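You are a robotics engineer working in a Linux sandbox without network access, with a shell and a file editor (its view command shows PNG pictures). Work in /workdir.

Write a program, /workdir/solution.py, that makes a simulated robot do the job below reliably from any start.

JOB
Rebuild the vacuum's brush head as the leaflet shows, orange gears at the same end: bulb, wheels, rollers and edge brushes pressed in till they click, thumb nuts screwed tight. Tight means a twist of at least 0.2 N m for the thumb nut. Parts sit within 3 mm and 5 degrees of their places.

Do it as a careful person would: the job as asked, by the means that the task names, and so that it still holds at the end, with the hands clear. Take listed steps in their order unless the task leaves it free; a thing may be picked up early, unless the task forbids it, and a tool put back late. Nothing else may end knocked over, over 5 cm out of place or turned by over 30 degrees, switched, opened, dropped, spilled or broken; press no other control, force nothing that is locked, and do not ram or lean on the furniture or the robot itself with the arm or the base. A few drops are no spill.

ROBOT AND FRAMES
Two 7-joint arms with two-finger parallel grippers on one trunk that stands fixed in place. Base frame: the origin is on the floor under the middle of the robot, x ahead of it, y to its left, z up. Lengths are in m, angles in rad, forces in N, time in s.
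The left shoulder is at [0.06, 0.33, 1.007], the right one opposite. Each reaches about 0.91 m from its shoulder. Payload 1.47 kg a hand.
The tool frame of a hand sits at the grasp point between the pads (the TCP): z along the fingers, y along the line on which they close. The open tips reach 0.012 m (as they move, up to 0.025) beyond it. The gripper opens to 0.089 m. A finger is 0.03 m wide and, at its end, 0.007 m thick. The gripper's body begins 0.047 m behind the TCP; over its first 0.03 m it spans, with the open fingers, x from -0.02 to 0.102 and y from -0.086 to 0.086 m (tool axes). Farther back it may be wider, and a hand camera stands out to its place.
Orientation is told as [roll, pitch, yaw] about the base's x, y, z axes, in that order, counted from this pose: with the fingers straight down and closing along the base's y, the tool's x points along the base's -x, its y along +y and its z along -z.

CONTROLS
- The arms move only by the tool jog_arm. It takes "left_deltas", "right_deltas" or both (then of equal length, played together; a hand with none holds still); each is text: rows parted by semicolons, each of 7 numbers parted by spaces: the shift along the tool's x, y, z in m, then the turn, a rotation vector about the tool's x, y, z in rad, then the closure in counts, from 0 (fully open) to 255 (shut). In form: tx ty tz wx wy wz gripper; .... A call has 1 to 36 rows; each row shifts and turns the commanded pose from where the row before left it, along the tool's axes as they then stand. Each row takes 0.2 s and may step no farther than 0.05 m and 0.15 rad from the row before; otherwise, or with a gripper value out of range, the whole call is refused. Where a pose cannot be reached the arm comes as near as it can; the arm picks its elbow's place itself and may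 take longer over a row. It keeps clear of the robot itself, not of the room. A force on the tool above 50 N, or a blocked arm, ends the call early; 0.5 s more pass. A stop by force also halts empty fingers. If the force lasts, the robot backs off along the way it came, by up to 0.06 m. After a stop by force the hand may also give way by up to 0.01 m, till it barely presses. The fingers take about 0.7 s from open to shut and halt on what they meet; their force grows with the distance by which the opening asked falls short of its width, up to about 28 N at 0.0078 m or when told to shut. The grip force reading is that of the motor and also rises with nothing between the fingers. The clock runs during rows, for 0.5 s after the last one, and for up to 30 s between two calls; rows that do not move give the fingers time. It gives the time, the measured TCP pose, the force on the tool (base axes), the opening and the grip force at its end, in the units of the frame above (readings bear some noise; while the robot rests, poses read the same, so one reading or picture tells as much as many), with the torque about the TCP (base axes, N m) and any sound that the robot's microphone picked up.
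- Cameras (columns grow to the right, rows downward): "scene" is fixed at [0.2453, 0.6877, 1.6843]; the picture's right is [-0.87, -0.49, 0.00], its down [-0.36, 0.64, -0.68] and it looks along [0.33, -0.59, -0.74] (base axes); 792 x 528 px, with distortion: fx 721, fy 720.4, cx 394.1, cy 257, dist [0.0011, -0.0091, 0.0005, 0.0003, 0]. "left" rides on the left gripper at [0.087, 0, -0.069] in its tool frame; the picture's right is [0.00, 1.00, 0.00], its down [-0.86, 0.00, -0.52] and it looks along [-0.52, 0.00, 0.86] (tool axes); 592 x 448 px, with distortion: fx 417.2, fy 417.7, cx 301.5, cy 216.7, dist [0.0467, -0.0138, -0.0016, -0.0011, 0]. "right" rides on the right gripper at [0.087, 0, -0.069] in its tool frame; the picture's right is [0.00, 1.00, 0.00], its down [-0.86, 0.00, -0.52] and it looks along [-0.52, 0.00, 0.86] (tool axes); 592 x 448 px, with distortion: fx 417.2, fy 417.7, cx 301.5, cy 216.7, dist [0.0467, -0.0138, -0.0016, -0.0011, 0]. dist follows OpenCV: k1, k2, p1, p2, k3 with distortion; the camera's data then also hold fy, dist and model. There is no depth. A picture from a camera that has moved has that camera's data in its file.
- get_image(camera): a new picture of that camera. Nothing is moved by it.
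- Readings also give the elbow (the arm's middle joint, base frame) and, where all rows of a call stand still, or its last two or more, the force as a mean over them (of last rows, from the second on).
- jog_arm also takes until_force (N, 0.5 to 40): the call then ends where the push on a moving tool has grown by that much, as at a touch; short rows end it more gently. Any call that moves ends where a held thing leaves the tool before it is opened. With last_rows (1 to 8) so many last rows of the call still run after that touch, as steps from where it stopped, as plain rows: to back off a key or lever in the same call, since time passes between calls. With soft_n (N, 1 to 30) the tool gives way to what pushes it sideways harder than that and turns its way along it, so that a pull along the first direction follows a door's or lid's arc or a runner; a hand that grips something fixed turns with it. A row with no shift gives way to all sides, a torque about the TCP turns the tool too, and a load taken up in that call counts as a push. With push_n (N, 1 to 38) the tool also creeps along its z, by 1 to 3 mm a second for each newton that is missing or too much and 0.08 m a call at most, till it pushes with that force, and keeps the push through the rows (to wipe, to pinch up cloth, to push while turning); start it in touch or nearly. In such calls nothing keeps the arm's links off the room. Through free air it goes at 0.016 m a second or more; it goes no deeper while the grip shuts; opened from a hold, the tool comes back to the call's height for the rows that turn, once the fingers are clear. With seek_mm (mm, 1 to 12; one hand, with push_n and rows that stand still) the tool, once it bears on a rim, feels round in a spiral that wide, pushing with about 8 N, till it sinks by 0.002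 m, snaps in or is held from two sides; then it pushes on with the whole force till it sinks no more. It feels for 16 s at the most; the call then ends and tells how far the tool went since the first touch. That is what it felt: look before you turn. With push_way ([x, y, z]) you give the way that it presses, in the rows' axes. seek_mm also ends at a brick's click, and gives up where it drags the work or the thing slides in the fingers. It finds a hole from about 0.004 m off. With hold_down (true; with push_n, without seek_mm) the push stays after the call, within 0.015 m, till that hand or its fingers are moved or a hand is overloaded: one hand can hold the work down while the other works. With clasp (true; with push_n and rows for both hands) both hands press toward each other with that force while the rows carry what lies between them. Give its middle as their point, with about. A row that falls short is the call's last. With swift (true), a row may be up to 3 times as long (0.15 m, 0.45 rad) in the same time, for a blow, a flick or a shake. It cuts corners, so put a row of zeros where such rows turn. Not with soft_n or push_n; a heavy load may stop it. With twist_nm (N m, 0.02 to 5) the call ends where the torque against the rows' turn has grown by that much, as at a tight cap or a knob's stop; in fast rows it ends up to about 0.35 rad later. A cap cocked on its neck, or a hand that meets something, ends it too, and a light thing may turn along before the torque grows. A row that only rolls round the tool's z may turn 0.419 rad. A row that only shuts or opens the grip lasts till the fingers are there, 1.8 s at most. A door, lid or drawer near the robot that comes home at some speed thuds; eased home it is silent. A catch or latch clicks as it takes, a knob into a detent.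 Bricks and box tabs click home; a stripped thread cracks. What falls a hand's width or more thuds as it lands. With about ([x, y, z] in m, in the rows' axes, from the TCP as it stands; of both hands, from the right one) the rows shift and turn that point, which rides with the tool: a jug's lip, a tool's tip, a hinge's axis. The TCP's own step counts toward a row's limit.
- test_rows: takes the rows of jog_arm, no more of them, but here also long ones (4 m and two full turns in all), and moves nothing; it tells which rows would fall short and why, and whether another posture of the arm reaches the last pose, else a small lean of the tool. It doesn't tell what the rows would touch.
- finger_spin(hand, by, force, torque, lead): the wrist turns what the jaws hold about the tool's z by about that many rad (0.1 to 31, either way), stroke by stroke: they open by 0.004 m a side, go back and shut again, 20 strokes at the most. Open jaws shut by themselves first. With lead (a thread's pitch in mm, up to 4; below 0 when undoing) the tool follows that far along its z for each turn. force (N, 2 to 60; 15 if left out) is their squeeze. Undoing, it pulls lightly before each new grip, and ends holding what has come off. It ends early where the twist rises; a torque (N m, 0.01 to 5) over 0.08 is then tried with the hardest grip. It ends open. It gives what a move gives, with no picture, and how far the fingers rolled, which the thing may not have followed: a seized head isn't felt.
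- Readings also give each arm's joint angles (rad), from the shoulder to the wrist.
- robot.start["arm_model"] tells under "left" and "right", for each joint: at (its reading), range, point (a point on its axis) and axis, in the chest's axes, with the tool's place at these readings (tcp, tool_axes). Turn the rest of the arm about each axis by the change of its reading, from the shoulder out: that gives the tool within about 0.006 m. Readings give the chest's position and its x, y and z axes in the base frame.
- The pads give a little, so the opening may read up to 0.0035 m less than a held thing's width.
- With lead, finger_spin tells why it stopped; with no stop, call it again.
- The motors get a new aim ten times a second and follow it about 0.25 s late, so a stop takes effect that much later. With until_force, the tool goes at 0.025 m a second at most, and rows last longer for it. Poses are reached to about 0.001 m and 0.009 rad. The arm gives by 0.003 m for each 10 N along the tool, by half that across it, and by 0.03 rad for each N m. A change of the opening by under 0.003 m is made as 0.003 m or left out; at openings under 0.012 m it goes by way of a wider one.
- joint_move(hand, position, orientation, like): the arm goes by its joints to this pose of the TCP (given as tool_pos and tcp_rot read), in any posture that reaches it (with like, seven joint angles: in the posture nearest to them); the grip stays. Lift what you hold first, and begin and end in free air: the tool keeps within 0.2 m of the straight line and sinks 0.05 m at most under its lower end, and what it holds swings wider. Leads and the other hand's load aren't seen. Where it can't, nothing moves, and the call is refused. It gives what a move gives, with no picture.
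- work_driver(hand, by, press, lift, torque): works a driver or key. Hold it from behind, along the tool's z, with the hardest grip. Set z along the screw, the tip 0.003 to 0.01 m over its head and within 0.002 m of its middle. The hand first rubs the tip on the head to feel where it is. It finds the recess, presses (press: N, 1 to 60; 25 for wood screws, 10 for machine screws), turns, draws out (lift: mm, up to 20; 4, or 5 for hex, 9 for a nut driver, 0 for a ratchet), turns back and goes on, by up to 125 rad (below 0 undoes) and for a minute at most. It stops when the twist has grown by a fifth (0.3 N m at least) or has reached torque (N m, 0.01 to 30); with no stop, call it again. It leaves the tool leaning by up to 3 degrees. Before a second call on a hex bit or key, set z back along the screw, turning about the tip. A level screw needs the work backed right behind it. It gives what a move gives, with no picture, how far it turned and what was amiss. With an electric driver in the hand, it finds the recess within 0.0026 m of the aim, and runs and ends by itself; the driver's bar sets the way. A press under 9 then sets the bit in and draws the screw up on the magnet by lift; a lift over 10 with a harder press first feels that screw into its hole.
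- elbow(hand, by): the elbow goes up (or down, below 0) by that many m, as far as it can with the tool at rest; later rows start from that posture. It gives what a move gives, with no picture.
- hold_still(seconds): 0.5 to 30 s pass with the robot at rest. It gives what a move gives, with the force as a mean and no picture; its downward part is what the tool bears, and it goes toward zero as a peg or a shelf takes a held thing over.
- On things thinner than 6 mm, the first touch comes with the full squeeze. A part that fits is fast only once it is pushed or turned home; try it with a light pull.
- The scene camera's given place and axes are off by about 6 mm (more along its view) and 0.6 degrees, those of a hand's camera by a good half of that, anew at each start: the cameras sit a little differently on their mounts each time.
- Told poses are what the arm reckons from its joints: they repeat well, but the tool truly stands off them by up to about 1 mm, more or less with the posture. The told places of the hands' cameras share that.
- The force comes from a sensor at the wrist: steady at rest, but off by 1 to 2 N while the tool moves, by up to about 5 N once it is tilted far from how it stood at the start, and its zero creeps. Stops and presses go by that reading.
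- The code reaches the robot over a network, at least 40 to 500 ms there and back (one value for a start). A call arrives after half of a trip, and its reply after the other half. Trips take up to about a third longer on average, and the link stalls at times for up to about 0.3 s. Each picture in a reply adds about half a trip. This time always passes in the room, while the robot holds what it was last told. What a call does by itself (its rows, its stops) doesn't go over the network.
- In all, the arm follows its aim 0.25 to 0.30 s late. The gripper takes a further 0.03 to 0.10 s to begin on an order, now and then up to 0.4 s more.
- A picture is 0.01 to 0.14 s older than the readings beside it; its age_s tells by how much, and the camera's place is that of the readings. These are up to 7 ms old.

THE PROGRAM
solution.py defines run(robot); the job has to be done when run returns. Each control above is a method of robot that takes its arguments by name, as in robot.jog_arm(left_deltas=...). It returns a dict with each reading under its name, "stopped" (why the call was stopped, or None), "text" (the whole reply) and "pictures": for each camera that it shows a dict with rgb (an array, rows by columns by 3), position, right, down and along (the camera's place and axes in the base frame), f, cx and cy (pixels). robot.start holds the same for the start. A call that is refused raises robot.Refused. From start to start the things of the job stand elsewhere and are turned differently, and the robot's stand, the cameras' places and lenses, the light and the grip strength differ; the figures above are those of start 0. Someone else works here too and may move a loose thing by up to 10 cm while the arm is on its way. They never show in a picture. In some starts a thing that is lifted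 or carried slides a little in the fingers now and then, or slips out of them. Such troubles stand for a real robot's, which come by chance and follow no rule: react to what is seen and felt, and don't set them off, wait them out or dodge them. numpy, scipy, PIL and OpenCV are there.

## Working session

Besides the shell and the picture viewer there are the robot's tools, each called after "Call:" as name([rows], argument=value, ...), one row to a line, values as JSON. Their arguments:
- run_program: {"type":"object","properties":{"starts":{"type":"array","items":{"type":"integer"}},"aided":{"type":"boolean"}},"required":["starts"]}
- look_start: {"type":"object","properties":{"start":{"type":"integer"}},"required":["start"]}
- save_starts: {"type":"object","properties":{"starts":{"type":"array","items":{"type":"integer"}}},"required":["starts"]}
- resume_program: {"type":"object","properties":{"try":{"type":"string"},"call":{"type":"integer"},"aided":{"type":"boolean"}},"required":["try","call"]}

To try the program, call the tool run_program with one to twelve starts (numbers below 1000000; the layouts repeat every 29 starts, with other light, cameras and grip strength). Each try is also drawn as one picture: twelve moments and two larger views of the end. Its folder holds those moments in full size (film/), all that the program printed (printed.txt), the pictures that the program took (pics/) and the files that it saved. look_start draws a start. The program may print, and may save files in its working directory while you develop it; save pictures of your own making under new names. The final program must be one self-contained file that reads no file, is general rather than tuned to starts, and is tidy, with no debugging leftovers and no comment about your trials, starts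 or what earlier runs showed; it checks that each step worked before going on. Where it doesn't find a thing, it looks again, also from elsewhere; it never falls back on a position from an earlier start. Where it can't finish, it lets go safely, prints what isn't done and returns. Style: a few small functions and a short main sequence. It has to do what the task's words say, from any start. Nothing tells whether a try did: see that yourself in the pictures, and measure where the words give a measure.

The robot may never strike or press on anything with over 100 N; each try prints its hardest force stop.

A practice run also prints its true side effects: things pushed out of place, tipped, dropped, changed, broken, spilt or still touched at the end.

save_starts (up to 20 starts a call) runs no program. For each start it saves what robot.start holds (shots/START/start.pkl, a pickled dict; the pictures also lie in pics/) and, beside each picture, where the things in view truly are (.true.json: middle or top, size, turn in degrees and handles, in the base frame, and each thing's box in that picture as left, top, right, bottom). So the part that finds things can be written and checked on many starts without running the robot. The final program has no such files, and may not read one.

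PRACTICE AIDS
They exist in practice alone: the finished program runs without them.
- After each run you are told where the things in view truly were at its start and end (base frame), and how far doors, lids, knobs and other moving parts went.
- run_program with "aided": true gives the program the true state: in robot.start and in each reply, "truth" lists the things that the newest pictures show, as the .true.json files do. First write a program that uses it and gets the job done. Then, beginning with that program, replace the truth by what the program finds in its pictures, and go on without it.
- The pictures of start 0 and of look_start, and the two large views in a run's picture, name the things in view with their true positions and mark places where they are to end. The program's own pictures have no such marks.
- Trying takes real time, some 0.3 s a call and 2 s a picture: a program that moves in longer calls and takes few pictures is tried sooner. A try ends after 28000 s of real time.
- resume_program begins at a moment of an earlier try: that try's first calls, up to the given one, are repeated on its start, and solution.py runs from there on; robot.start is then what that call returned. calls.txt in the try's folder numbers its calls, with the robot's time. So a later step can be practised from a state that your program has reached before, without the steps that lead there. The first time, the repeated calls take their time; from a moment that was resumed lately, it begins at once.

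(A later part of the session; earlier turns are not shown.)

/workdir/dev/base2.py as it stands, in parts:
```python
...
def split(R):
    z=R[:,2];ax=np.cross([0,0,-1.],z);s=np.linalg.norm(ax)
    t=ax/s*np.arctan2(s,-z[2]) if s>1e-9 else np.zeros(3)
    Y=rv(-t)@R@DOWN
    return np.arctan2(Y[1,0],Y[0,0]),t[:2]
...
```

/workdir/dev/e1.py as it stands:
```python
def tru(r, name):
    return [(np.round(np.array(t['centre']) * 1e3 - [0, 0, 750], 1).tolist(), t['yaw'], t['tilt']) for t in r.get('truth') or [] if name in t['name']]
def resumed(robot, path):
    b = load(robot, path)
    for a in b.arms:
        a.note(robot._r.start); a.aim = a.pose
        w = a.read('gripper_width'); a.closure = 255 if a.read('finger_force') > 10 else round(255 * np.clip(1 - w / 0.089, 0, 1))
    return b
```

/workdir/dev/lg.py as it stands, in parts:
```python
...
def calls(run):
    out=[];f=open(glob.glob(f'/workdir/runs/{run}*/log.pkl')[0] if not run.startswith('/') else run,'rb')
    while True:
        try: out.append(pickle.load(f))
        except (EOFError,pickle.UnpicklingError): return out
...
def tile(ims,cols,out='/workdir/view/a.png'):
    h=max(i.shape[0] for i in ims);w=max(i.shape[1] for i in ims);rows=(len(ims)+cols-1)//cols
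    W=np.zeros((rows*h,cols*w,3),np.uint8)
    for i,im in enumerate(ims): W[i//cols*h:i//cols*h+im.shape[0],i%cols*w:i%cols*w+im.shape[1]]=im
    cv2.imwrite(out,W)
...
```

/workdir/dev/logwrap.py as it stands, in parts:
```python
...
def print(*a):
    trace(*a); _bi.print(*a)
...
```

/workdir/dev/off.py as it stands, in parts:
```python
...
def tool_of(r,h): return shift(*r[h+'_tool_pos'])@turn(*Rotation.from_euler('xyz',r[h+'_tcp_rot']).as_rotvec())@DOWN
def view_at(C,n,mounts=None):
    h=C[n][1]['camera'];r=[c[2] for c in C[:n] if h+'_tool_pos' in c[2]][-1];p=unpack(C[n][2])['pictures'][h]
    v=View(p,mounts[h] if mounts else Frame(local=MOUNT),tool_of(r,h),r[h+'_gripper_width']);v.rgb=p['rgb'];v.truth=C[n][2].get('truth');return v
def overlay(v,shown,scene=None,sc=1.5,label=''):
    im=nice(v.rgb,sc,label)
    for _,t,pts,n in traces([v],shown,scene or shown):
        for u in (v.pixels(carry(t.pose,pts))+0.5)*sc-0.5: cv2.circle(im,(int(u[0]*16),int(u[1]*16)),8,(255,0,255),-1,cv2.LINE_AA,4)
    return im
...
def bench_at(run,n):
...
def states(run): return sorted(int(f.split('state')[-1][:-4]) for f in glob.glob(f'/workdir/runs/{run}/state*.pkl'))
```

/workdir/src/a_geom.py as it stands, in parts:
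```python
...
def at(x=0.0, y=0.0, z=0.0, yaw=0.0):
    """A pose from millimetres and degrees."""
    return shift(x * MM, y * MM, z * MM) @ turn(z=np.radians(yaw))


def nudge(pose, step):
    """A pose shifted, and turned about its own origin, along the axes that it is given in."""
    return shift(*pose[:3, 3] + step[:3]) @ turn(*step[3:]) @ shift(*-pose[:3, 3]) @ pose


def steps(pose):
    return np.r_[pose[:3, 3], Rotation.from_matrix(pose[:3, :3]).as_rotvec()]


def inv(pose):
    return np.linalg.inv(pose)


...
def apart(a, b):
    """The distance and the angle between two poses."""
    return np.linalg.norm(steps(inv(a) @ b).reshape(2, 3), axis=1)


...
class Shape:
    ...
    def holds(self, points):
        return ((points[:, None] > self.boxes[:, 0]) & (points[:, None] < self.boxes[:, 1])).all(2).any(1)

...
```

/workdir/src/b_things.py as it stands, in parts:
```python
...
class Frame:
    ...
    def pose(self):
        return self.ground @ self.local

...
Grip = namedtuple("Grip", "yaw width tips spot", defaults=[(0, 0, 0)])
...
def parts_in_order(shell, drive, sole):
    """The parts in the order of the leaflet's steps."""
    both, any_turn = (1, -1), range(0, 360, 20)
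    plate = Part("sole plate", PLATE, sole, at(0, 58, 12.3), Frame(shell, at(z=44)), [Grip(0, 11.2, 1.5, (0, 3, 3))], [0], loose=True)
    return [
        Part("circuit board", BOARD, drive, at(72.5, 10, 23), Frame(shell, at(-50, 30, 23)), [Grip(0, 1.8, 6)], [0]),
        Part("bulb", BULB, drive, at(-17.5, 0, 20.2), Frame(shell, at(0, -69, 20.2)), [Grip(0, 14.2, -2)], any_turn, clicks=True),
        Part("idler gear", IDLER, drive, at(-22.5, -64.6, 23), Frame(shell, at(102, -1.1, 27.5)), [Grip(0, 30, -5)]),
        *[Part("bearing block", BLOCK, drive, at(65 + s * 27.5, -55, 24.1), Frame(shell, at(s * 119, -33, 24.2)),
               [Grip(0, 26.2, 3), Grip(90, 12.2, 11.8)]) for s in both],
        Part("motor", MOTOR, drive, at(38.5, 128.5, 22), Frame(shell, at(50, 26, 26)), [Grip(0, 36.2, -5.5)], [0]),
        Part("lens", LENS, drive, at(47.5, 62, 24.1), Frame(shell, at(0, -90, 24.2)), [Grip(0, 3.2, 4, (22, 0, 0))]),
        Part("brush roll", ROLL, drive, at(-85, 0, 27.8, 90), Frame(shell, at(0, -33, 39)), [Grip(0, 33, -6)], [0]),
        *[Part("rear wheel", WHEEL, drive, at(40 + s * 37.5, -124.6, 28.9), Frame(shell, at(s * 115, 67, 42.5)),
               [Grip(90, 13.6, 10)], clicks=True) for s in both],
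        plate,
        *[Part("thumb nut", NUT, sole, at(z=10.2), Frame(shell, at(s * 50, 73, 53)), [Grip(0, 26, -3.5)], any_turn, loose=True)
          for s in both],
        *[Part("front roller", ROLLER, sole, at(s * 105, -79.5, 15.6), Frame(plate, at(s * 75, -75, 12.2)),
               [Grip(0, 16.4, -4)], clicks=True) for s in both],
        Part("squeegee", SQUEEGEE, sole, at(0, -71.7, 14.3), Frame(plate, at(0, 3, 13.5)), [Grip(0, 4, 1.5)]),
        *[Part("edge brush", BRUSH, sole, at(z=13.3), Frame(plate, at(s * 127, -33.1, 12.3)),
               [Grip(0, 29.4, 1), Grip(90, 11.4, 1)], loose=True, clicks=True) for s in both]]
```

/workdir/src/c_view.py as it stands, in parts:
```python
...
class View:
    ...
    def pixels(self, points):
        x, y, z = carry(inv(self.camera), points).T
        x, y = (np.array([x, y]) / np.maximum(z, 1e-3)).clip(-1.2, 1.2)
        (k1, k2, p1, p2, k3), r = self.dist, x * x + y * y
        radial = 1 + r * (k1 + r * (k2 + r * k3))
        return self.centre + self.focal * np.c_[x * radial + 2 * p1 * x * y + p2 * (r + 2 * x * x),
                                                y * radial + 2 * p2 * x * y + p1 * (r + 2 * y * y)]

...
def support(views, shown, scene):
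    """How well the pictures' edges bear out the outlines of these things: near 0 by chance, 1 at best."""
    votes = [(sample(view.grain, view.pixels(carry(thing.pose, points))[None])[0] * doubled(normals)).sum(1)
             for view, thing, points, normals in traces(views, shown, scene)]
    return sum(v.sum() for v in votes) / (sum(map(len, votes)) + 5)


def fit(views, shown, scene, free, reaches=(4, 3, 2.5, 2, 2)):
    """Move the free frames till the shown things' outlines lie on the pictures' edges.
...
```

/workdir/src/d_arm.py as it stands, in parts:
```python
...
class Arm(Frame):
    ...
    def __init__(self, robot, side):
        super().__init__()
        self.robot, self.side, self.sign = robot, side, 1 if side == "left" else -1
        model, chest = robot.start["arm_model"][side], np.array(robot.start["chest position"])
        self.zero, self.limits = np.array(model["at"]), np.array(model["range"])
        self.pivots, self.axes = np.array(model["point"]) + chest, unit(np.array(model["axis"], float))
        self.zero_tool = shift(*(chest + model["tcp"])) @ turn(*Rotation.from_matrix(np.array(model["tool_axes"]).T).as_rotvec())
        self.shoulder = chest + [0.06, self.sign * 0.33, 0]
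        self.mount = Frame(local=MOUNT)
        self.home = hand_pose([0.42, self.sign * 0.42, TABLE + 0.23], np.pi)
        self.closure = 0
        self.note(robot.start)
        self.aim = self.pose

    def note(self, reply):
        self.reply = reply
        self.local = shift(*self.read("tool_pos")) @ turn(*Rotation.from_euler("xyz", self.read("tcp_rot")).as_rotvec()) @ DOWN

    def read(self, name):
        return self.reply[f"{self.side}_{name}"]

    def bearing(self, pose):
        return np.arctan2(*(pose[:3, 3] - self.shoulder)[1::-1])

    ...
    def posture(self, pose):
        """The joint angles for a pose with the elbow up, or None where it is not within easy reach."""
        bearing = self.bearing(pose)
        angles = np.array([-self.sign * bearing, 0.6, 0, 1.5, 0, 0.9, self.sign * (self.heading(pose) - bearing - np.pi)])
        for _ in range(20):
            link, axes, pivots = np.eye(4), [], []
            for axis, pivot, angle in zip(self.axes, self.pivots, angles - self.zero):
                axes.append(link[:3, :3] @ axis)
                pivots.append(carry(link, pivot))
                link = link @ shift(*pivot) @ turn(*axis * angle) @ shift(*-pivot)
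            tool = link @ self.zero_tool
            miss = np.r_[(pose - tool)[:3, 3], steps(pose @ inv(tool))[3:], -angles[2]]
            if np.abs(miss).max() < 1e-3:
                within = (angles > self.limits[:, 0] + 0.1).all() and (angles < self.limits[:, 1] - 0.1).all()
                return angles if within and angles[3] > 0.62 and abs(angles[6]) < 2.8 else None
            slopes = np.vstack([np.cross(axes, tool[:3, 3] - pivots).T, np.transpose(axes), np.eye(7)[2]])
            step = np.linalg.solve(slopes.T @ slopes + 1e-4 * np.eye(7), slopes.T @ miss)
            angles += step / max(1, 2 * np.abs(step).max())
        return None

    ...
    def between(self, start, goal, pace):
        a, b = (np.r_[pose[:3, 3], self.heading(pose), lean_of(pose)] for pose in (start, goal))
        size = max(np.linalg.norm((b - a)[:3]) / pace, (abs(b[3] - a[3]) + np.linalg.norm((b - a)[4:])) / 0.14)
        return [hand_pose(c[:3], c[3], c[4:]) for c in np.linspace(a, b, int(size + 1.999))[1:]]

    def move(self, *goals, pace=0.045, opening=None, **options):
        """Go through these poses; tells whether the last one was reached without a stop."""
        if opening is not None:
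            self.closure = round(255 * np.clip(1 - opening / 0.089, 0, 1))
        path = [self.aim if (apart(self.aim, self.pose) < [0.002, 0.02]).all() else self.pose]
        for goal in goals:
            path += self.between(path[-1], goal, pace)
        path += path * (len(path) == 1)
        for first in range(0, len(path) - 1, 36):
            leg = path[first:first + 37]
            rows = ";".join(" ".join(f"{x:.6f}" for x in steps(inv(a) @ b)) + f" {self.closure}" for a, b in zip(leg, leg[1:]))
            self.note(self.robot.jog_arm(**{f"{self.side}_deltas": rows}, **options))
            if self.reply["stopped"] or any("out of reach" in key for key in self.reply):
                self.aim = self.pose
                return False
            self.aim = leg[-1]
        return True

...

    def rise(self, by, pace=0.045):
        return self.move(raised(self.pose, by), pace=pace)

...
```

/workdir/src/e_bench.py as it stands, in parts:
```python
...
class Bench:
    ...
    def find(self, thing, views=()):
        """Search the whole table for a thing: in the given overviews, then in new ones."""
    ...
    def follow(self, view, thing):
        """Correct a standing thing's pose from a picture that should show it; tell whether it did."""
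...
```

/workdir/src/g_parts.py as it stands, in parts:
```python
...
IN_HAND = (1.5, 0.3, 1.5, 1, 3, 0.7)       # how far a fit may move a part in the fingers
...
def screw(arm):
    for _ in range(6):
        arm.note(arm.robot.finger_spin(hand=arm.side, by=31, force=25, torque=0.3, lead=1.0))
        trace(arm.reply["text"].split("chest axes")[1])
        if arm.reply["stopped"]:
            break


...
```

```bash
cd /workdir && grep -A48 "state .* bulb" runs/013_start1/trace.txt | sed -n '21,48p' | cut -c1-250; grep -n "pic " runs/013_start0/trace.txt | awk '{printf "%s ",$2}'; cat /tmp/t7.py
```

```text
    in_hand bulb 0.39 local [0.3, 0.1, 22.7, -0.1, -0.5, -80.0] true headlamp bulb [-1.0, 0.4, -0.6] yaw -129.0 tilt 1
    match shell span 0.012 -> 0.59 [579.8, 59.5, 0.0, -0.0, -0.0, -89.7]
  #104 t250 jog_a L  [510.6, 59.7, 55.4] [-0.6, 0.2, 150.4] F [0.6, -0.3, 0.4] T [0.05, 0.08, 0.01] w13.6 f28   
  #105 t251 jog_a L  [510.6, 59.5, 55.7] [-0.6, 0.3, 150.4] F [0.6, -0.3, 0.4] T [0.06, 0.08, 0.01] w13.6 f28   
  #106 t252 jog_a L  [509.5, 59.2, 57.2] [-0.6, 0.3, 150.4] F [0.4, -0.4, 0.5] T [0.07, 0.05, 0.0] w13.6 f28   
  #107 t253 jog_a L  [510.9, 59.4, 56.9] [-0.1, 0.3, 150.4] F [0.4, -0.3, 0.3] T [0.05, 0.04, 0.01] w13.6 f28   
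  #108 t254 jog_a L  [510.7, 59.4, 56.9] [-0.4, 0.2, 150.1] F [0.6, -0.6, 0.4] T [0.08, 0.08, 0.0] w13.6 f28   
  #109 t257 jog_a L {'until_force': 5} [510.6, 59.9, 49.6] [-0.3, 0.2, 150.1] F [0.5, -0.2, 0.4] T [0.03, 0.08, 0.01] w13.6 f28  row 6 (left hand): FORCE; the commanded pose now lies on the row's lin 
    lower_into bulb HIGH 6.7
  #110 t274 jog_a L {'push_n': 10, 'push_way': [-0.003999989333341866, 0.004999939166912709, 0.999979500136708], 'seek_mm': 4} [511.0, 59.6, 42.9] [-0.6, 0.9, 149.3] F [2.9, -0.2, 8.3] T [0.06, 0.02, 0.02] w13.6 f28   [('the left tool went since the 
    after seek 4.361502930705363e-06
  #111 t276 jog_a L  [510.8, 59.7, 42.9] [-0.7, 0.9, 149.3] F [0.6, -0.4, 0.5] T [0.07, 0.08, 0.01] w30.4 f0   
  #112 t278 jog_a L  [506.6, 60.5, 61.3] [-0.6, 0.2, 150.2] F [0.7, -0.4, 0.4] T [0.06, 0.1, 0.01] w30.4 f0   
  #113 t280 jog_a L  [506.7, 60.5, 61.4] [-0.6, 0.2, 150.1] F [0.5, -0.3, 0.9] T [0.04, 0.06, 0.0] w0.0 f23   
  #114 t281 jog_a L {'until_force': 4} [507.4, 59.9, 61.5] [-0.6, 0.2, 150.1] F [0.3, -0.3, 0.7] T [0.06, 0.03, 0.01] w0.0 f23  row 3 (left hand): FORCE; the commanded pose now lies on the row's lin 
  #115 t283 jog_a L {'push_n': 14, 'push_way': [-0.002999995500002024, 0.010999728669044119, 0.999935000885661], 'soft_n': 1} [509.3, 58.7, 60.7] [-0.7, 0.9, 150.1] F [-0.8, 0.2, 13.7] T [0.06, 0.03, 0.01] w0.0 f22   
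  #116 t285 jog_a L {'push_n': 22, 'push_way': [-0.015999317342071405, 0.011998176071704262, 0.999800012810332], 'soft_n': 1} [509.5, 58.0, 60.5] [-0.8, 1.4, 150.1] F [-1.2, 0.3, 22.4] T [0.06, -0.01, 0.01] w0.0 f22   
  #117 t288 jog_a L {'push_n': 30, 'push_way': [-0.024997395914712332, 0.01399516804191617, 0.9995895484992634], 'soft_n': 1} [508.9, 58.5, 60.4] [-0.9, 1.8, 150.2] F [0.3, -0.1, 1.9] T [0.03, 0.06, 0.01] w0.0 f23  row 6 (left hand): the force on the
  #118 t290 jog_a L {'push_n': 38, 'push_way': [-0.03099503507190413, 0.015991630285723226, 0.999391602707215], 'soft_n': 1} [512.4, 56.1, 59.6] [-1.4, 3.3, 150.2] F [-3.0, 2.2, 36.3] T [0.14, -0.02, 0.03] w0.0 f23   [('stops so far', '1, the hardest
  #119 t291 jog_a L  [512.4, 56.1, 59.5] [-1.4, 3.3, 150.2] F [-3.8, 2.6, 37.8] T [0.15, -0.03, 0.02] w0.0 f22   [('stops so far', '1, the hardest at 50 N')]
  #120 t292 jog_a L  [512.4, 56.0, 59.5] [-1.4, 3.3, 150.2] F [-4.5, 3.2, 39.6] T [0.14, 0.0, 0.02] w0.0 f22   [('stops so far', '1, the hardest at 50 N')]
  #121 t293 jog_a L  [512.4, 56.0, 59.5] [-1.4, 3.5, 150.2] F [-5.8, 4.1, 44.6] T [0.17, 0.0, 0.04] w0.0 f22   [('stops so far', '1, the hardest at 50 N')]
  #122 t295 jog_a L  [505.6, 60.9, 81.0] [-1.1, 1.5, 150.2] F [0.5, -0.3, 0.5] T [0.04, 0.06, 0.01] w0.0 f23   [('stops so far', '1, the hardest at 50 N')]
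  #123 t296 jog_a L  [510.6, 59.6, 118.0] [0.2, 0.1, 150.2] F [0.4, -0.2, 0.7] T [0.05, 0.04, 0.0] w60.1 f0   [('stops so far', '1, the hardest at 50 N')]
  #124 pic left  real 913
    match shell span 0.012 -> 0.63 [583.7, 58.2, -0.9, -0.0, 0.0, -89.9]
    check bulb 0.78 local [0.1, -69.1, 20.2, 0.2, -0.1, -40.0] true headlamp bulb [-0.6, 0.0, 0.7] yaw -131.0 tilt 0
--- state 124 idler gear
#4 #6 #9 #11 #13 #15 #17 #19 #21 #25 #27 #29 #31 #33 #35 #43 #46 #54 #57 #65 #67 #77 #79 #89 #91 #101 #103 #120 #122 #130 #132 #143 #145 #155 #157 #168 #170 #178 #180 #190 #192 #202 #204 #214 #216 #226 #228 #236 #238 #248 #250 #260 #262 #270 #272 #288 #290 #298 #300 #314 #316 #324 #327 #335 #337 #345 #347 #357 #359 #372 exec(open('/workdir/dev/off.py').read())
run='010_start3';C=calls(f'/workdir/runs/{run}/log.pkl');S=states(run)
print(len(Shape(SHELL).edges),len(Shape(DRIVE_TRAY).edges))
ims=[]
for i,(a,z) in enumerate(zip(S,S[1:])):
    b=bench_at(run,a);part=b.parts[i];L=b.arms[0]
    for p in b.parts[:i]: p.local=p.seat.local
    if i: b.parts[0].put(shift(2,2,2),b.table)
    P=[n for n in range(a+1,z+1) if C[n][0]=='get_image']
    for k,n in enumerate(P):
        v=view_at(C,n,{'left':L.mount});L.local=v.tool
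        tr={t['name']:t for t in v.truth[::-1]}
        g=b.trays[0] if k==0 else b.shell
        if k==1:
            close=[m for m in range(P[0],n) if C[m][1]['left_deltas' if 'left_deltas' in C[m][1] else 'camera'].endswith('255')][0]
            part.base,part.local=L,inv(tool_of(C[close][2],'left'))@part.pose
        if k==2: part.put(part.seat.pose if i else shift(2,2,2),b.shell if i else b.table)
        if k: t=tr['brush head shell'];true=at(t['centre'][0]*1e3,t['centre'][1]*1e3,0,t['yaw']);g.local=nudge(true,np.r_[.004,-.003,0,0,0,.01])
        t0=time.time();s=b.match([v],g,[levelled(g.local,0)],.012,.06);dt=time.time()-t0
        keep=g.local
        f=b.match([v],g,[nudge(levelled(g.local,0),np.r_[.03,.04,0,0,0,.3])],.012,.06);g.local=keep
        e=''
        if k==1:
            l0=part.local;fit([v],[part],b.known,{part:IN_HAND});e='inhand %s %.2f'%((show(part.local@inv(l0))*0+np.r_[(part.local-l0)[:3,3]*1e3,show(part.local@inv(l0))[3:]]).round(1),support([v],[part],b.known))
            ims.append(overlay(v,[t for t in b.known if t.rides_on(b.shell) or t is part],b.known,sc=1.3))
        if k==2: e='seated %.2f'%support([v],[part],b.known)
        print(n,part.name,g.name,'%.2f false %.2f'%(s,f),(show(g.local)-(show(true) if k else 0)).round(1)[[0,1,2,5]],e,'%.1fs'%dt)
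tile(ims[2:4]+ims[5:9],3)
```

```bash
cd /workdir && python3 - <<'E'
import sys; sys.path.insert(0,'/workdir/dev')
from lg import *
C=calls('/workdir/runs/013_start1/log.pkl')
for n in 110,117,237:
    t=C[n][2]['text']; print(n, t[:t.find('t:')][:600] if not t.startswith('t:') else '', '...', t.split('chest axes')[1][60:])
E
cat > /tmp/t9.py <<'E'
exec(open('/workdir/dev/off.py').read())
run=sys.argv[1];C=calls(f'/workdir/runs/{run}/log.pkl');S=states(run)
ims=[]
for i,(a,z) in enumerate(zip(S,S[1:])):
    if i>11: break
    b=bench_at(run,a);part=b.parts[i];b2=bench_at(run,z)
    P=[n for n in range(a+1,z+1) if C[n][0]=='get_image']
    if i in (9,): P=P[:4]
    n=P[2];h=C[n][1]['camera'];L=b.arms[h=='right']
    v=view_at(C,n,{h:L.mount});L.local=v.tool
    close=[m for m in range(P[0],n) if C[m][0]=='jog_arm' and C[m][1][h+'_deltas'].endswith('255')][0]
    part.base,part.local=L,inv(tool_of(C[close][2],h))@part.pose
    b.follow(v,b.shell)
    fit([v],[part],b.known,{part:IN_HAND});s=support([v],[part],b.known)
    if str(i) in sys.argv[2].split(','):
        c=v.pixels([part.pose[:3,3]])[0].astype(int)*3; im=overlay(v,[part,b.shell],b.known,sc=3)
        x0,y0=np.clip(c[0]-240,0,1776-480),np.clip(c[1]-300,0,1344-480); im=im[y0:y0+480,x0:x0+480].copy(); cv2.putText(im,'%s %.2f'%(part.name,s),(4,14),0,0.5,(0,255,255),1); ims.append(im)
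tile(ims,3)
E
python3 /tmp/t9.py 013_start0 1,2,5,7,8,11
```

```text
110  ... 
117  ... so far: 1, the hardest at 50 N
stopped in row 6 (left hand): the force on the tool passed its limit at 50 N (the readings are from after the stop); the commanded pose is now the measured one
237  ... so far: 1, the hardest at 50 N
stopped in row 6 (left hand): it sank and bears again, or is held from two sides; the commanded pose is now the measured one
```

View /workdir/view/a.png

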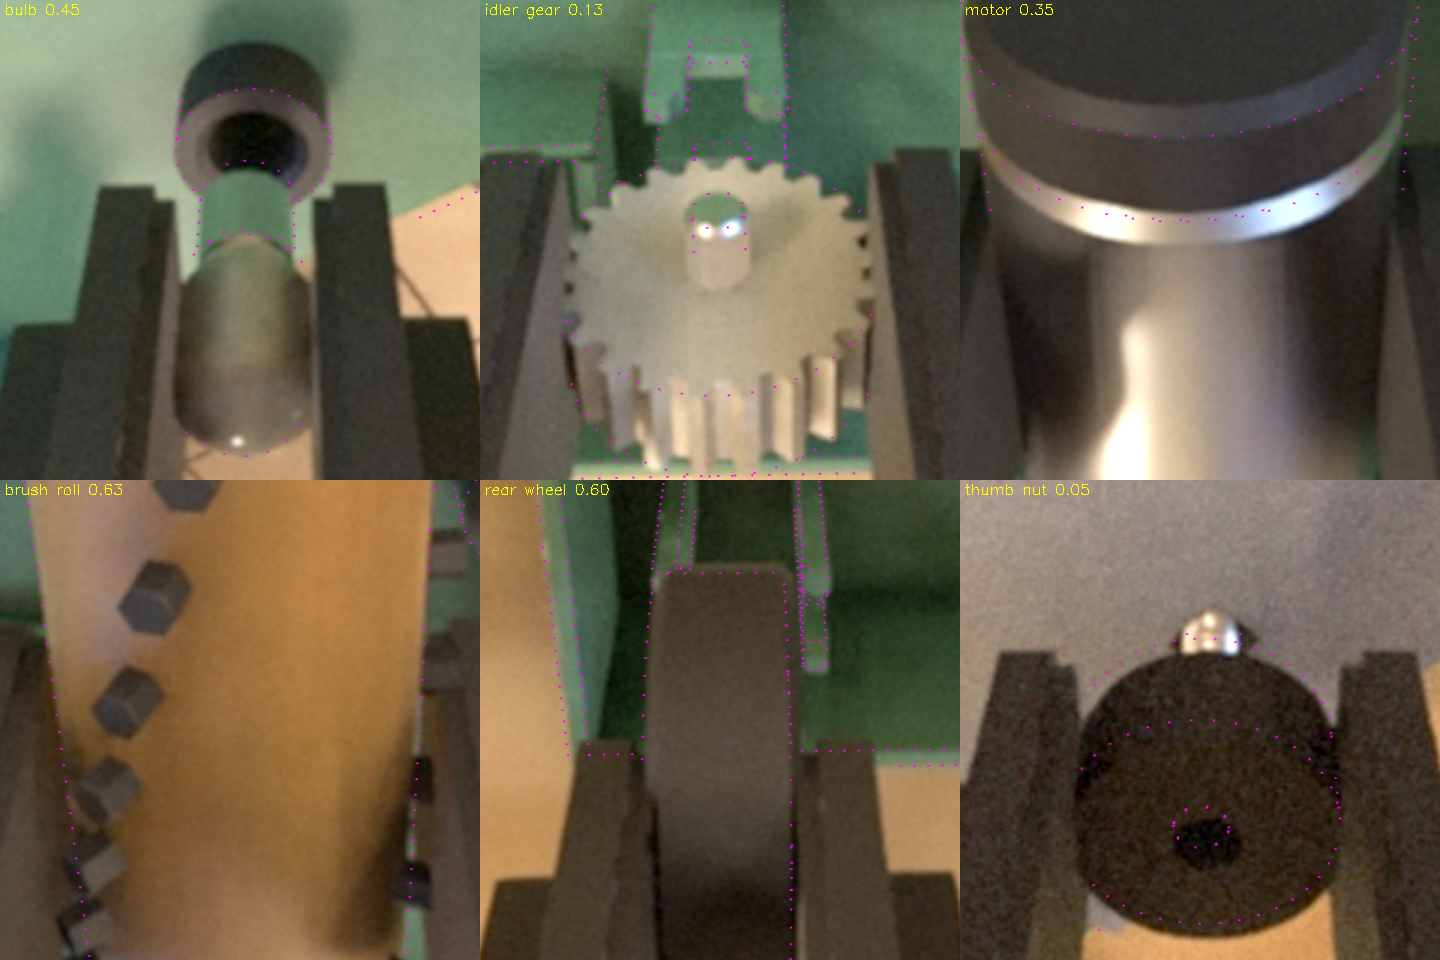

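```bash
cd /workdir && for s in 0 2 4; do echo start $s; awk '/state .* bulb/{f=1} /state .* idler/{f=0} /state .* rear wheel/{f=1} /state .* sole/{f=0} f' runs/013_start$s/trace.txt | grep -B3 -A1 "snap\|HIGH" | grep -v "match\|in_hand" | sed -e "s/'push_way': \[[^]]*\]//" -e 's/jog_a L//' | grep -v "^--" | cut -c1-210 | grep "force\|push\|snap\|HIGH"; done; python3 - <<'E'
import sys; sys.path.insert(0,'/workdir/dev')
from lg import *
C=calls('/workdir/runs/013_start1/log.pkl')
for n in 110,237: print({k:v for k,v in C[n][2].items() if not k.startswith(('left_','right_','chest','text','truth'))})
E
```

```text
start 0
  #109 t227  {'until_force': 5} [506.6, 61.9, 43.5] [0.2, 2.5, 149.8] F [0.4, 0.1, 0.1] T [-0.04, 0.04, 0.0] w13.5 f28 q3 0.40 row 9 (left hand): FORCE; the commanded pose now lies on the row's lin 
    lower_into bulb HIGH 0.6
  #114 t235  {'push_n': 14, , 'soft_n': 1} [509.1, 59.4, 61.0] [-0.2, 2.2, 149.8] F [-0.1, 0.3, 13.7] T [-0.07, 0.01, 0.01] w0.0 f22 q3 0.41  
  #115 t237  {'push_n': 22, , 'soft_n': 1} [508.6, 59.3, 60.2] [-0.2, 2.6, 149.8] F [0.1, 0.3, 19.8] T [-0.06, 0.05, 0.0] w0.0 f22 q3 0.41  
  #116 t239  {'push_n': 30, , 'soft_n': 1} [508.7, 60.0, 60.0] [-0.3, 3.0, 149.9] F [-1.0, 1.4, 30.3] T [0.01, 0.03, 0.0] w0.0 f22 q3 0.41  
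  #117 t240  {'push_n': 38, , 'soft_n': 1} [507.6, 60.8, 59.8] [-0.4, 3.5, 149.8] F [-0.8, 1.8, 37.3] T [-0.04, 0.06, -0.01] w0.0 f22 q3 0.41  [('heard', 'snap')]
  #278 t495  {'until_force': 5} [639.7, -47.2, 77.3] [0.3, -0.1, -0.4] F [0.9, 0.5, 0.4] T [-0.02, 0.06, -0.01] w13.9 f28 q3 0.47 row 18 (left hand): FORCE; the commanded pose now lies on the row's li 
    lower_into rear wheel HIGH 0.5
  #282 t501  {'until_force': 4} [639.7, -47.0, 90.1] [0.0, 0.4, -0.4] F [0.3, 0.5, 0.4] T [-0.04, 0.05, 0.01] w0.0 f22 q3 0.47 row 7 (left hand): FORCE; the commanded pose now lies on the row's lin 
  #283 t503  {'push_n': 14, , 'soft_n': 1} [640.4, -47.0, 90.0] [-0.5, 0.1, -0.3] F [-2.2, 1.5, 13.6] T [0.0, 0.17, 0.01] w0.0 f22 q3 0.48  
  #284 t505  {'push_n': 22, , 'soft_n': 1} [640.0, -47.0, 89.9] [-0.7, -0.2, -0.3] F [-0.9, 0.8, 21.2] T [-0.02, 0.08, -0.01] w0.0 f22 q3 0.48  
  #285 t506  {'push_n': 30, , 'soft_n': 1} [640.3, -46.4, 89.9] [-0.9, -0.3, -0.2] F [0.2, 1.3, 29.7] T [-0.01, 0.08, -0.05] w0.0 f22 q3 0.48  [('heard', 'snap')]
  #304 t537  {'until_force': 5} [639.4, 184.6, 77.8] [0.2, -0.1, 178.9] F [0.4, 0.4, 0.4] T [-0.06, 0.06, 0.0] w13.9 f28  row 18 (left hand): FORCE; the commanded pose now lies on the row's li 
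    lower_into rear wheel HIGH 1.8
  #308 t543  {'until_force': 4} [639.7, 184.9, 90.0] [0.2, -0.1, 178.9] F [0.4, 0.3, 0.0] T [-0.03, 0.07, 0.01] w0.0 f23  row 7 (left hand): FORCE; the commanded pose now lies on the row's lin 
  #309 t545  {'push_n': 14, , 'soft_n': 1} [642.6, 184.9, 90.3] [0.3, 0.5, 178.9] F [-1.0, 1.2, 14.2] T [-0.01, 0.13, 0.0] w0.0 f22   
  #310 t547  {'push_n': 22, , 'soft_n': 1} [644.5, 185.0, 90.1] [0.5, 0.5, 178.9] F [-0.1, 1.2, 22.2] T [-0.03, 0.14, 0.0] w0.0 f22   
  #311 t548  {'push_n': 30, , 'soft_n': 1} [648.7, 184.9, 90.0] [0.4, 0.8, 179.2] F [-0.7, 1.4, 31.7] T [-0.03, 0.26, -0.02] w0.0 f22   [('heard', 'snap')]
start 2
  #109 t241  {'until_force': 5} [511.2, 58.9, 52.4] [-0.8, 0.3, 150.8] F [0.0, 0.2, 0.0] T [-0.02, 0.03, 0.0] w13.6 f28 q3 0.47 row 5 (left hand): FORCE; the commanded pose now lies on the row's lin 
    lower_into bulb HIGH 8.1
  #110 t244  {'push_n': 10, , 'seek_mm': 4} [511.6, 57.9, 45.5] [-1.0, 0.3, 150.8] F [0.5, 0.1, 0.4] T [-0.05, 0.1, 0.0] w13.6 f28 q3 0.46 row 6 (left hand): it sank and bears again, or is held from two sides; 
  #115 t252  {'push_n': 14, , 'soft_n': 1} [514.6, 57.4, 60.6] [-1.0, 1.0, 150.8] F [-0.5, 1.0, 13.7] T [0.06, 0.11, 0.0] w0.0 f22 q3 0.46  
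  #116 t254  {'push_n': 22, , 'soft_n': 1} [514.4, 57.4, 60.3] [-1.1, 1.1, 150.8] F [0.2, -0.5, 21.0] T [0.06, 0.08, 0.0] w0.0 f22 q3 0.46  
  #117 t256  {'push_n': 30, , 'soft_n': 1} [514.0, 56.7, 59.9] [-1.0, 1.5, 150.8] F [-0.3, 0.2, 30.0] T [0.04, 0.13, 0.0] w0.0 f21 q3 0.46  
  #118 t258  {'push_n': 38, , 'soft_n': 1} [513.1, 57.0, 59.6] [-1.3, 1.4, 150.7] F [-0.8, 0.7, 39.4] T [0.07, 0.12, 0.0] w0.0 f22 q3 0.46  [('heard', 'snap')]
  #281 t523  {'until_force': 5} [645.2, -51.2, 76.4] [-0.2, -0.1, 2.0] F [0.0, 0.0, 0.5] T [-0.01, 0.06, 0.0] w14.0 f28 q3 0.47 row 18 (left hand): FORCE; the commanded pose now lies on the row's li 
    lower_into rear wheel HIGH -0.5
  #285 t529  {'until_force': 4} [645.5, -51.2, 89.4] [-0.2, -0.1, 2.0] F [0.6, 0.1, 1.2] T [-0.02, 0.12, 0.0] w0.0 f22 q3 0.48 row 6 (left hand): FORCE; the commanded pose now lies on the row's lin 
  #286 t531  {'push_n': 14, , 'soft_n': 1} [645.9, -51.1, 89.4] [-0.4, -0.3, 2.1] F [-0.6, 1.8, 13.7] T [0.04, 0.12, -0.06] w0.0 f22 q3 0.48  [('heard', 'snap')]
  #306 t566  {'until_force': 5} [641.8, 178.7, 77.2] [0.1, 0.2, -177.7] F [0.1, 0.1, 0.2] T [-0.02, 0.14, -0.02] w14.0 f28  row 18 (left hand): FORCE; the commanded pose now lies on the row's li 
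    lower_into rear wheel HIGH -1.8
  #310 t572  {'until_force': 4} [641.9, 179.0, 89.5] [0.1, 0.2, -177.7] F [0.3, 0.1, 0.2] T [-0.02, 0.04, 0.0] w0.0 f23  row 7 (left hand): FORCE; the commanded pose now lies on the row's lin 
  #311 t574  {'push_n': 14, , 'soft_n': 1} [643.6, 179.0, 89.6] [0.2, 0.4, -178.1] F [0.9, -0.3, 12.6] T [0.0, 0.15, 0.03] w0.0 f23   [('heard', 'snap')]
start 4
  #109 t228  {'until_force': 5} [558.9, 57.8, 45.5] [-0.7, -0.5, 150.3] F [0.5, 0.3, 0.5] T [-0.01, 0.03, 0.0] w13.7 f28 q3 0.54 row 8 (left hand): FORCE; the commanded pose now lies on the row's lin 
    lower_into bulb HIGH 2.5
  #121 t246   [552.0, 62.9, 80.5] [0.1, -1.2, 150.2] F [0.0, 0.0, 0.0] T [0.0, 0.01, -0.01] w0.0 f23 q3 0.57  [('heard', 'snap')]
  #283 t494  {'until_force': 5} [681.4, -55.3, 78.0] [0.6, 10.1, -178.9] F [-0.1, 0.0, 0.7] T [0.02, 0.03, 0.0] w14.0 f28  row 18 (left hand): FORCE; the commanded pose now lies on the row's li 
    lower_into rear wheel HIGH 1.1
  #287 t500  {'until_force': 4} [682.9, -54.9, 89.8] [0.6, 10.1, -179.9] F [0.4, 0.1, 0.7] T [0.02, 0.08, -0.01] w0.0 f22  row 7 (left hand): FORCE; the commanded pose now lies on the row's lin 
  #288 t502  {'push_n': 14, , 'soft_n': 1} [683.5, -55.6, 89.8] [1.0, 10.9, -179.8] F [-1.9, 1.3, 14.4] T [0.06, 0.06, -0.01] w0.0 f22   
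  #289 t504  {'push_n': 22, , 'soft_n': 1} [680.0, -55.5, 89.0] [1.0, 10.8, -179.8] F [-5.5, 1.7, 21.6] T [0.1, 0.07, 0.03] w0.0 f22   
  #290 t505  {'push_n': 30, , 'soft_n': 1} [677.7, -54.7, 88.3] [0.9, 11.6, -179.8] F [-2.5, 1.0, 29.4] T [0.08, -0.02, 0.0] w0.0 f22   [('heard', 'snap')]
  #313 t540  {'until_force': 5} [686.1, 177.2, 79.6] [0.3, -0.4, -179.2] F [0.4, -0.2, 1.1] T [0.01, 0.01, -0.01] w14.0 f28  row 18 (left hand): FORCE; the commanded pose now lies on the row's li [('heard', 'sn
    lower_into rear wheel HIGH 2.2
{'stopped': None, 't': 274.5, "left joints allow a turn about the tool's z of": [3.665, -3.665], 'the left tool went since the first touch': [-0.0002, 0.0003, 0.0], 'pictures': {}}
{'stopped': 'stopped in row 6 (left hand): it sank and bears again, or is held from two sides; the commanded pose is now the measured one', 't': 507.4, "left joints allow a turn about the tool's z of": [2.618, -4.538], 'the left tool went since the first touch': [-0.0012, 0.0027, -0.0229], 'stops so far': '1, the hardest at 50 N', 'stopped in row 6 (left hand)': 'it sank and bears again, or is held from two sides; the commanded pose is now the measured one', 'pictures': {}}
```

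```bash
cd /workdir && cp -r src /tmp/src_ctx3
python3 - <<'E'
import re
p='/workdir/src/d_arm.py';s=open(p).read()
s=s.replace("""        self.closure = 0
        self.note(robot.start)""","""        self.closure = self.clicks = 0
        self.note(robot.start)""")
s=s.replace("""        self.reply = reply
""","""        self.reply = reply
        self.clicks += "snap" in reply.get("heard", "")
""")
s=s.replace("""    def bearing(self, pose):""","""    def holds(self, width):
        return max(width - 0.005, 0.001) < self.read("gripper_width") < width + 0.004

    def bearing(self, pose):""")
a=s.index("    def move(self, *goals");b=s.index("    def rise(self")
s=s[:a]+'''    def jog(self, path, **options):
        rows = ";".join(" ".join(f"{x:.6f}" for x in steps(inv(a) @ b)) + f" {self.closure}" for a, b in zip(path, path[1:]))
        self.note(self.robot.jog_arm(**{f"{self.side}_deltas": rows}, **options))
        self.aim = self.pose
        return not self.reply["stopped"] and not any("out of reach" in key for key in self.reply)

    def move(self, *goals, pace=0.045, opening=None, **options):
        """Go through these poses; tells whether the last one was reached without a stop."""
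        if opening is not None:
            self.closure = round(255 * np.clip(1 - opening / 0.089, 0, 1))
        path = [self.aim]
        for goal in goals:
            path += self.between(path[-1], goal, pace)
        path += path * (len(path) == 1)
        if not all(self.jog(path[first:first + 37], **options) for first in range(0, len(path) - 1, 36)):
            return False
        if (apart(path[-1], self.pose) < [0.002, 0.02]).all():      # so small a miss is mostly chance
            self.aim = nudge(path[-1], 0.35 * np.r_[(self.pose - path[-1])[:3, 3], steps(self.pose @ inv(path[-1]))[3:]])
        return True

    def push(self, newtons, *path, **options):
        """Bear down with that force, on the way through these poses and for a moment at the last."""
        path = [self.pose, *path]
        self.jog(path + path[-1:] * 4, push_n=newtons, push_way=(self.pose[:3, :3].T @ [0, 0, -1]).tolist(), **options)

    def ease(self):
        """Take the strain out of the arm after a push."""
        self.push(2, soft_n=1)

'''+s[b:]
s=s.replace("return angles if within and angles[3] > 0.62 and abs(angles[6]) < 2.8 else None","return angles if within and angles[3] > 0.62 and abs(angles[6]) < 2.8 else None")
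open(p,'w').write(s)

p='/workdir/src/b_things.py';s=open(p).read()
s=s.replace("[Grip(0, 1.8, 6)], [0]),","[Grip(0, 6, -2)]),")
s=s.replace("[Grip(0, 33, -6)]","[Grip(0, 34.5, -6)]")
s=s.replace("at(s * 50, 73, 53)","at(s * 50, 73, 54.5)")
s=s.replace("[Grip(0, 29.4, 1), Grip(90, 11.4, 1)]","[Grip(0, 29.4, 1), Grip(90, 11.4, 1), Grip(0, 29.4, 0, (0, 0, 3))]")
open(p,'w').write(s)
E
cat /tmp/t5.py /tmp/t8.py dev/fake.py; ls shots | wc -l; ls shots/0
```

```text
exec(open('/workdir/dev/off.py').read())
C=calls('/workdir/runs/008_start0/log.pkl')
class R: start=C[0][2]
for edge in .48,.53:
    b=Bench(R()); b.shell.local=at(edge*1e3+95,60,0,-90); b.trays[0].local=at(630,365,0,-90); b.trays[1].local=at(670,-385,0,-90)
    b.known=[b.shell,*b.trays,*b.parts]
    for i,p in enumerate([p for p in b.parts if p.name in('thumb nut','edge brush')]): p.local=shift(-.09+.06*i,-.125,0)@p.local
    for i,p in enumerate(b.parts):
        if i==10: b.shell.local=at(edge*1e3+83,-70,0,-90)
        t=time.time()
        try:
            r=plan_move(b,p,p.seat)
            entry = next((lift for lift in np.arange(0, LOOK, 0.002) if gap(p.shape, raised(p.seat.pose, lift), b.others(p)) > 0.003), LOOK)
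            print(p.name,r.arm.side,tuple(r.grip),show(r.grasp@DOWN),round(np.degrees(yaw_of(r.placed))),np.array(r.openings)*1e3,'entry',entry,round(time.time()-t,1),
                  [round(b.clearance(P,o,b.others(p))*1e3,1) for P,o in zip((p.pose@r.grasp,p.seat.pose@r.placed@r.grasp),r.openings)])
        except Trouble as e: print(e)
        p.put(p.seat.pose,p.seat.base)
exec(open('/workdir/dev/off.py').read())
for run in sorted(glob.glob('/workdir/runs/007*')):
    C=calls(run+'/log.pkl')
    class R: start=C[0][2]
    b=Bench(R());P=[n for n in range(1,len(C)) if C[n][0]=='get_image'][:4]
    V=[view_at(C,n) for n in P];out=[];t0=time.time()
    T=[t for v in V for t in v.truth]
    for th,vs in [(b.shell,V[1::2]),(b.trays[0],V[:1]),(b.trays[1],V[2:3])]+[(p,V[2:3]) for p in b.parts if p.loose]:
        for v in vs:
            s=b.spot(v,th,[.68,v.camera[1,3],TABLE],.25)
            t=min([t for t in T if th.name in t['name']],key=lambda t:np.linalg.norm(t['centre'][:2]-th.pose[:2,3]),default=None)
            out.append('%s %.2f(%s)'%(th.name.split()[-1],s,'%.0f'%(1e3*np.linalg.norm(t['centre'][:2]-th.pose[:2,3])) if t else '?'))
        b.known+=b.fixtures(th)
    print(run[-7:],' '.join(out),round(time.time()-t0))
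# replay a log offline against the current solution.py, as far as the calls agree:  fake.py run
import sys,os;sys.path.insert(0,'/workdir/dev')
from lg import *
C=calls('/workdir/runs/'+sys.argv[1]+'/log.pkl');os.makedirs('/tmp/replay',exist_ok=True);os.chdir('/tmp/replay')
class End(BaseException): pass
class R:
    start=unpack(C[0][2]);n=0
    class Refused(Exception): pass
    def __getattr__(s,name):
        def call(**k):
            R.n+=1
            if R.n>=len(C) or C[R.n][0]!=name or (len(sys.argv)>2 and R.n>int(sys.argv[2])): print('diverged at',R.n,name,str(k)[:200]);raise End
            return unpack(C[R.n][2])
        return call
exec(compile(open('/workdir/solution.py').read(),'/workdir/solution.py','exec'))
try: run(R())
except End: pass
32
pics
start.pkl
```

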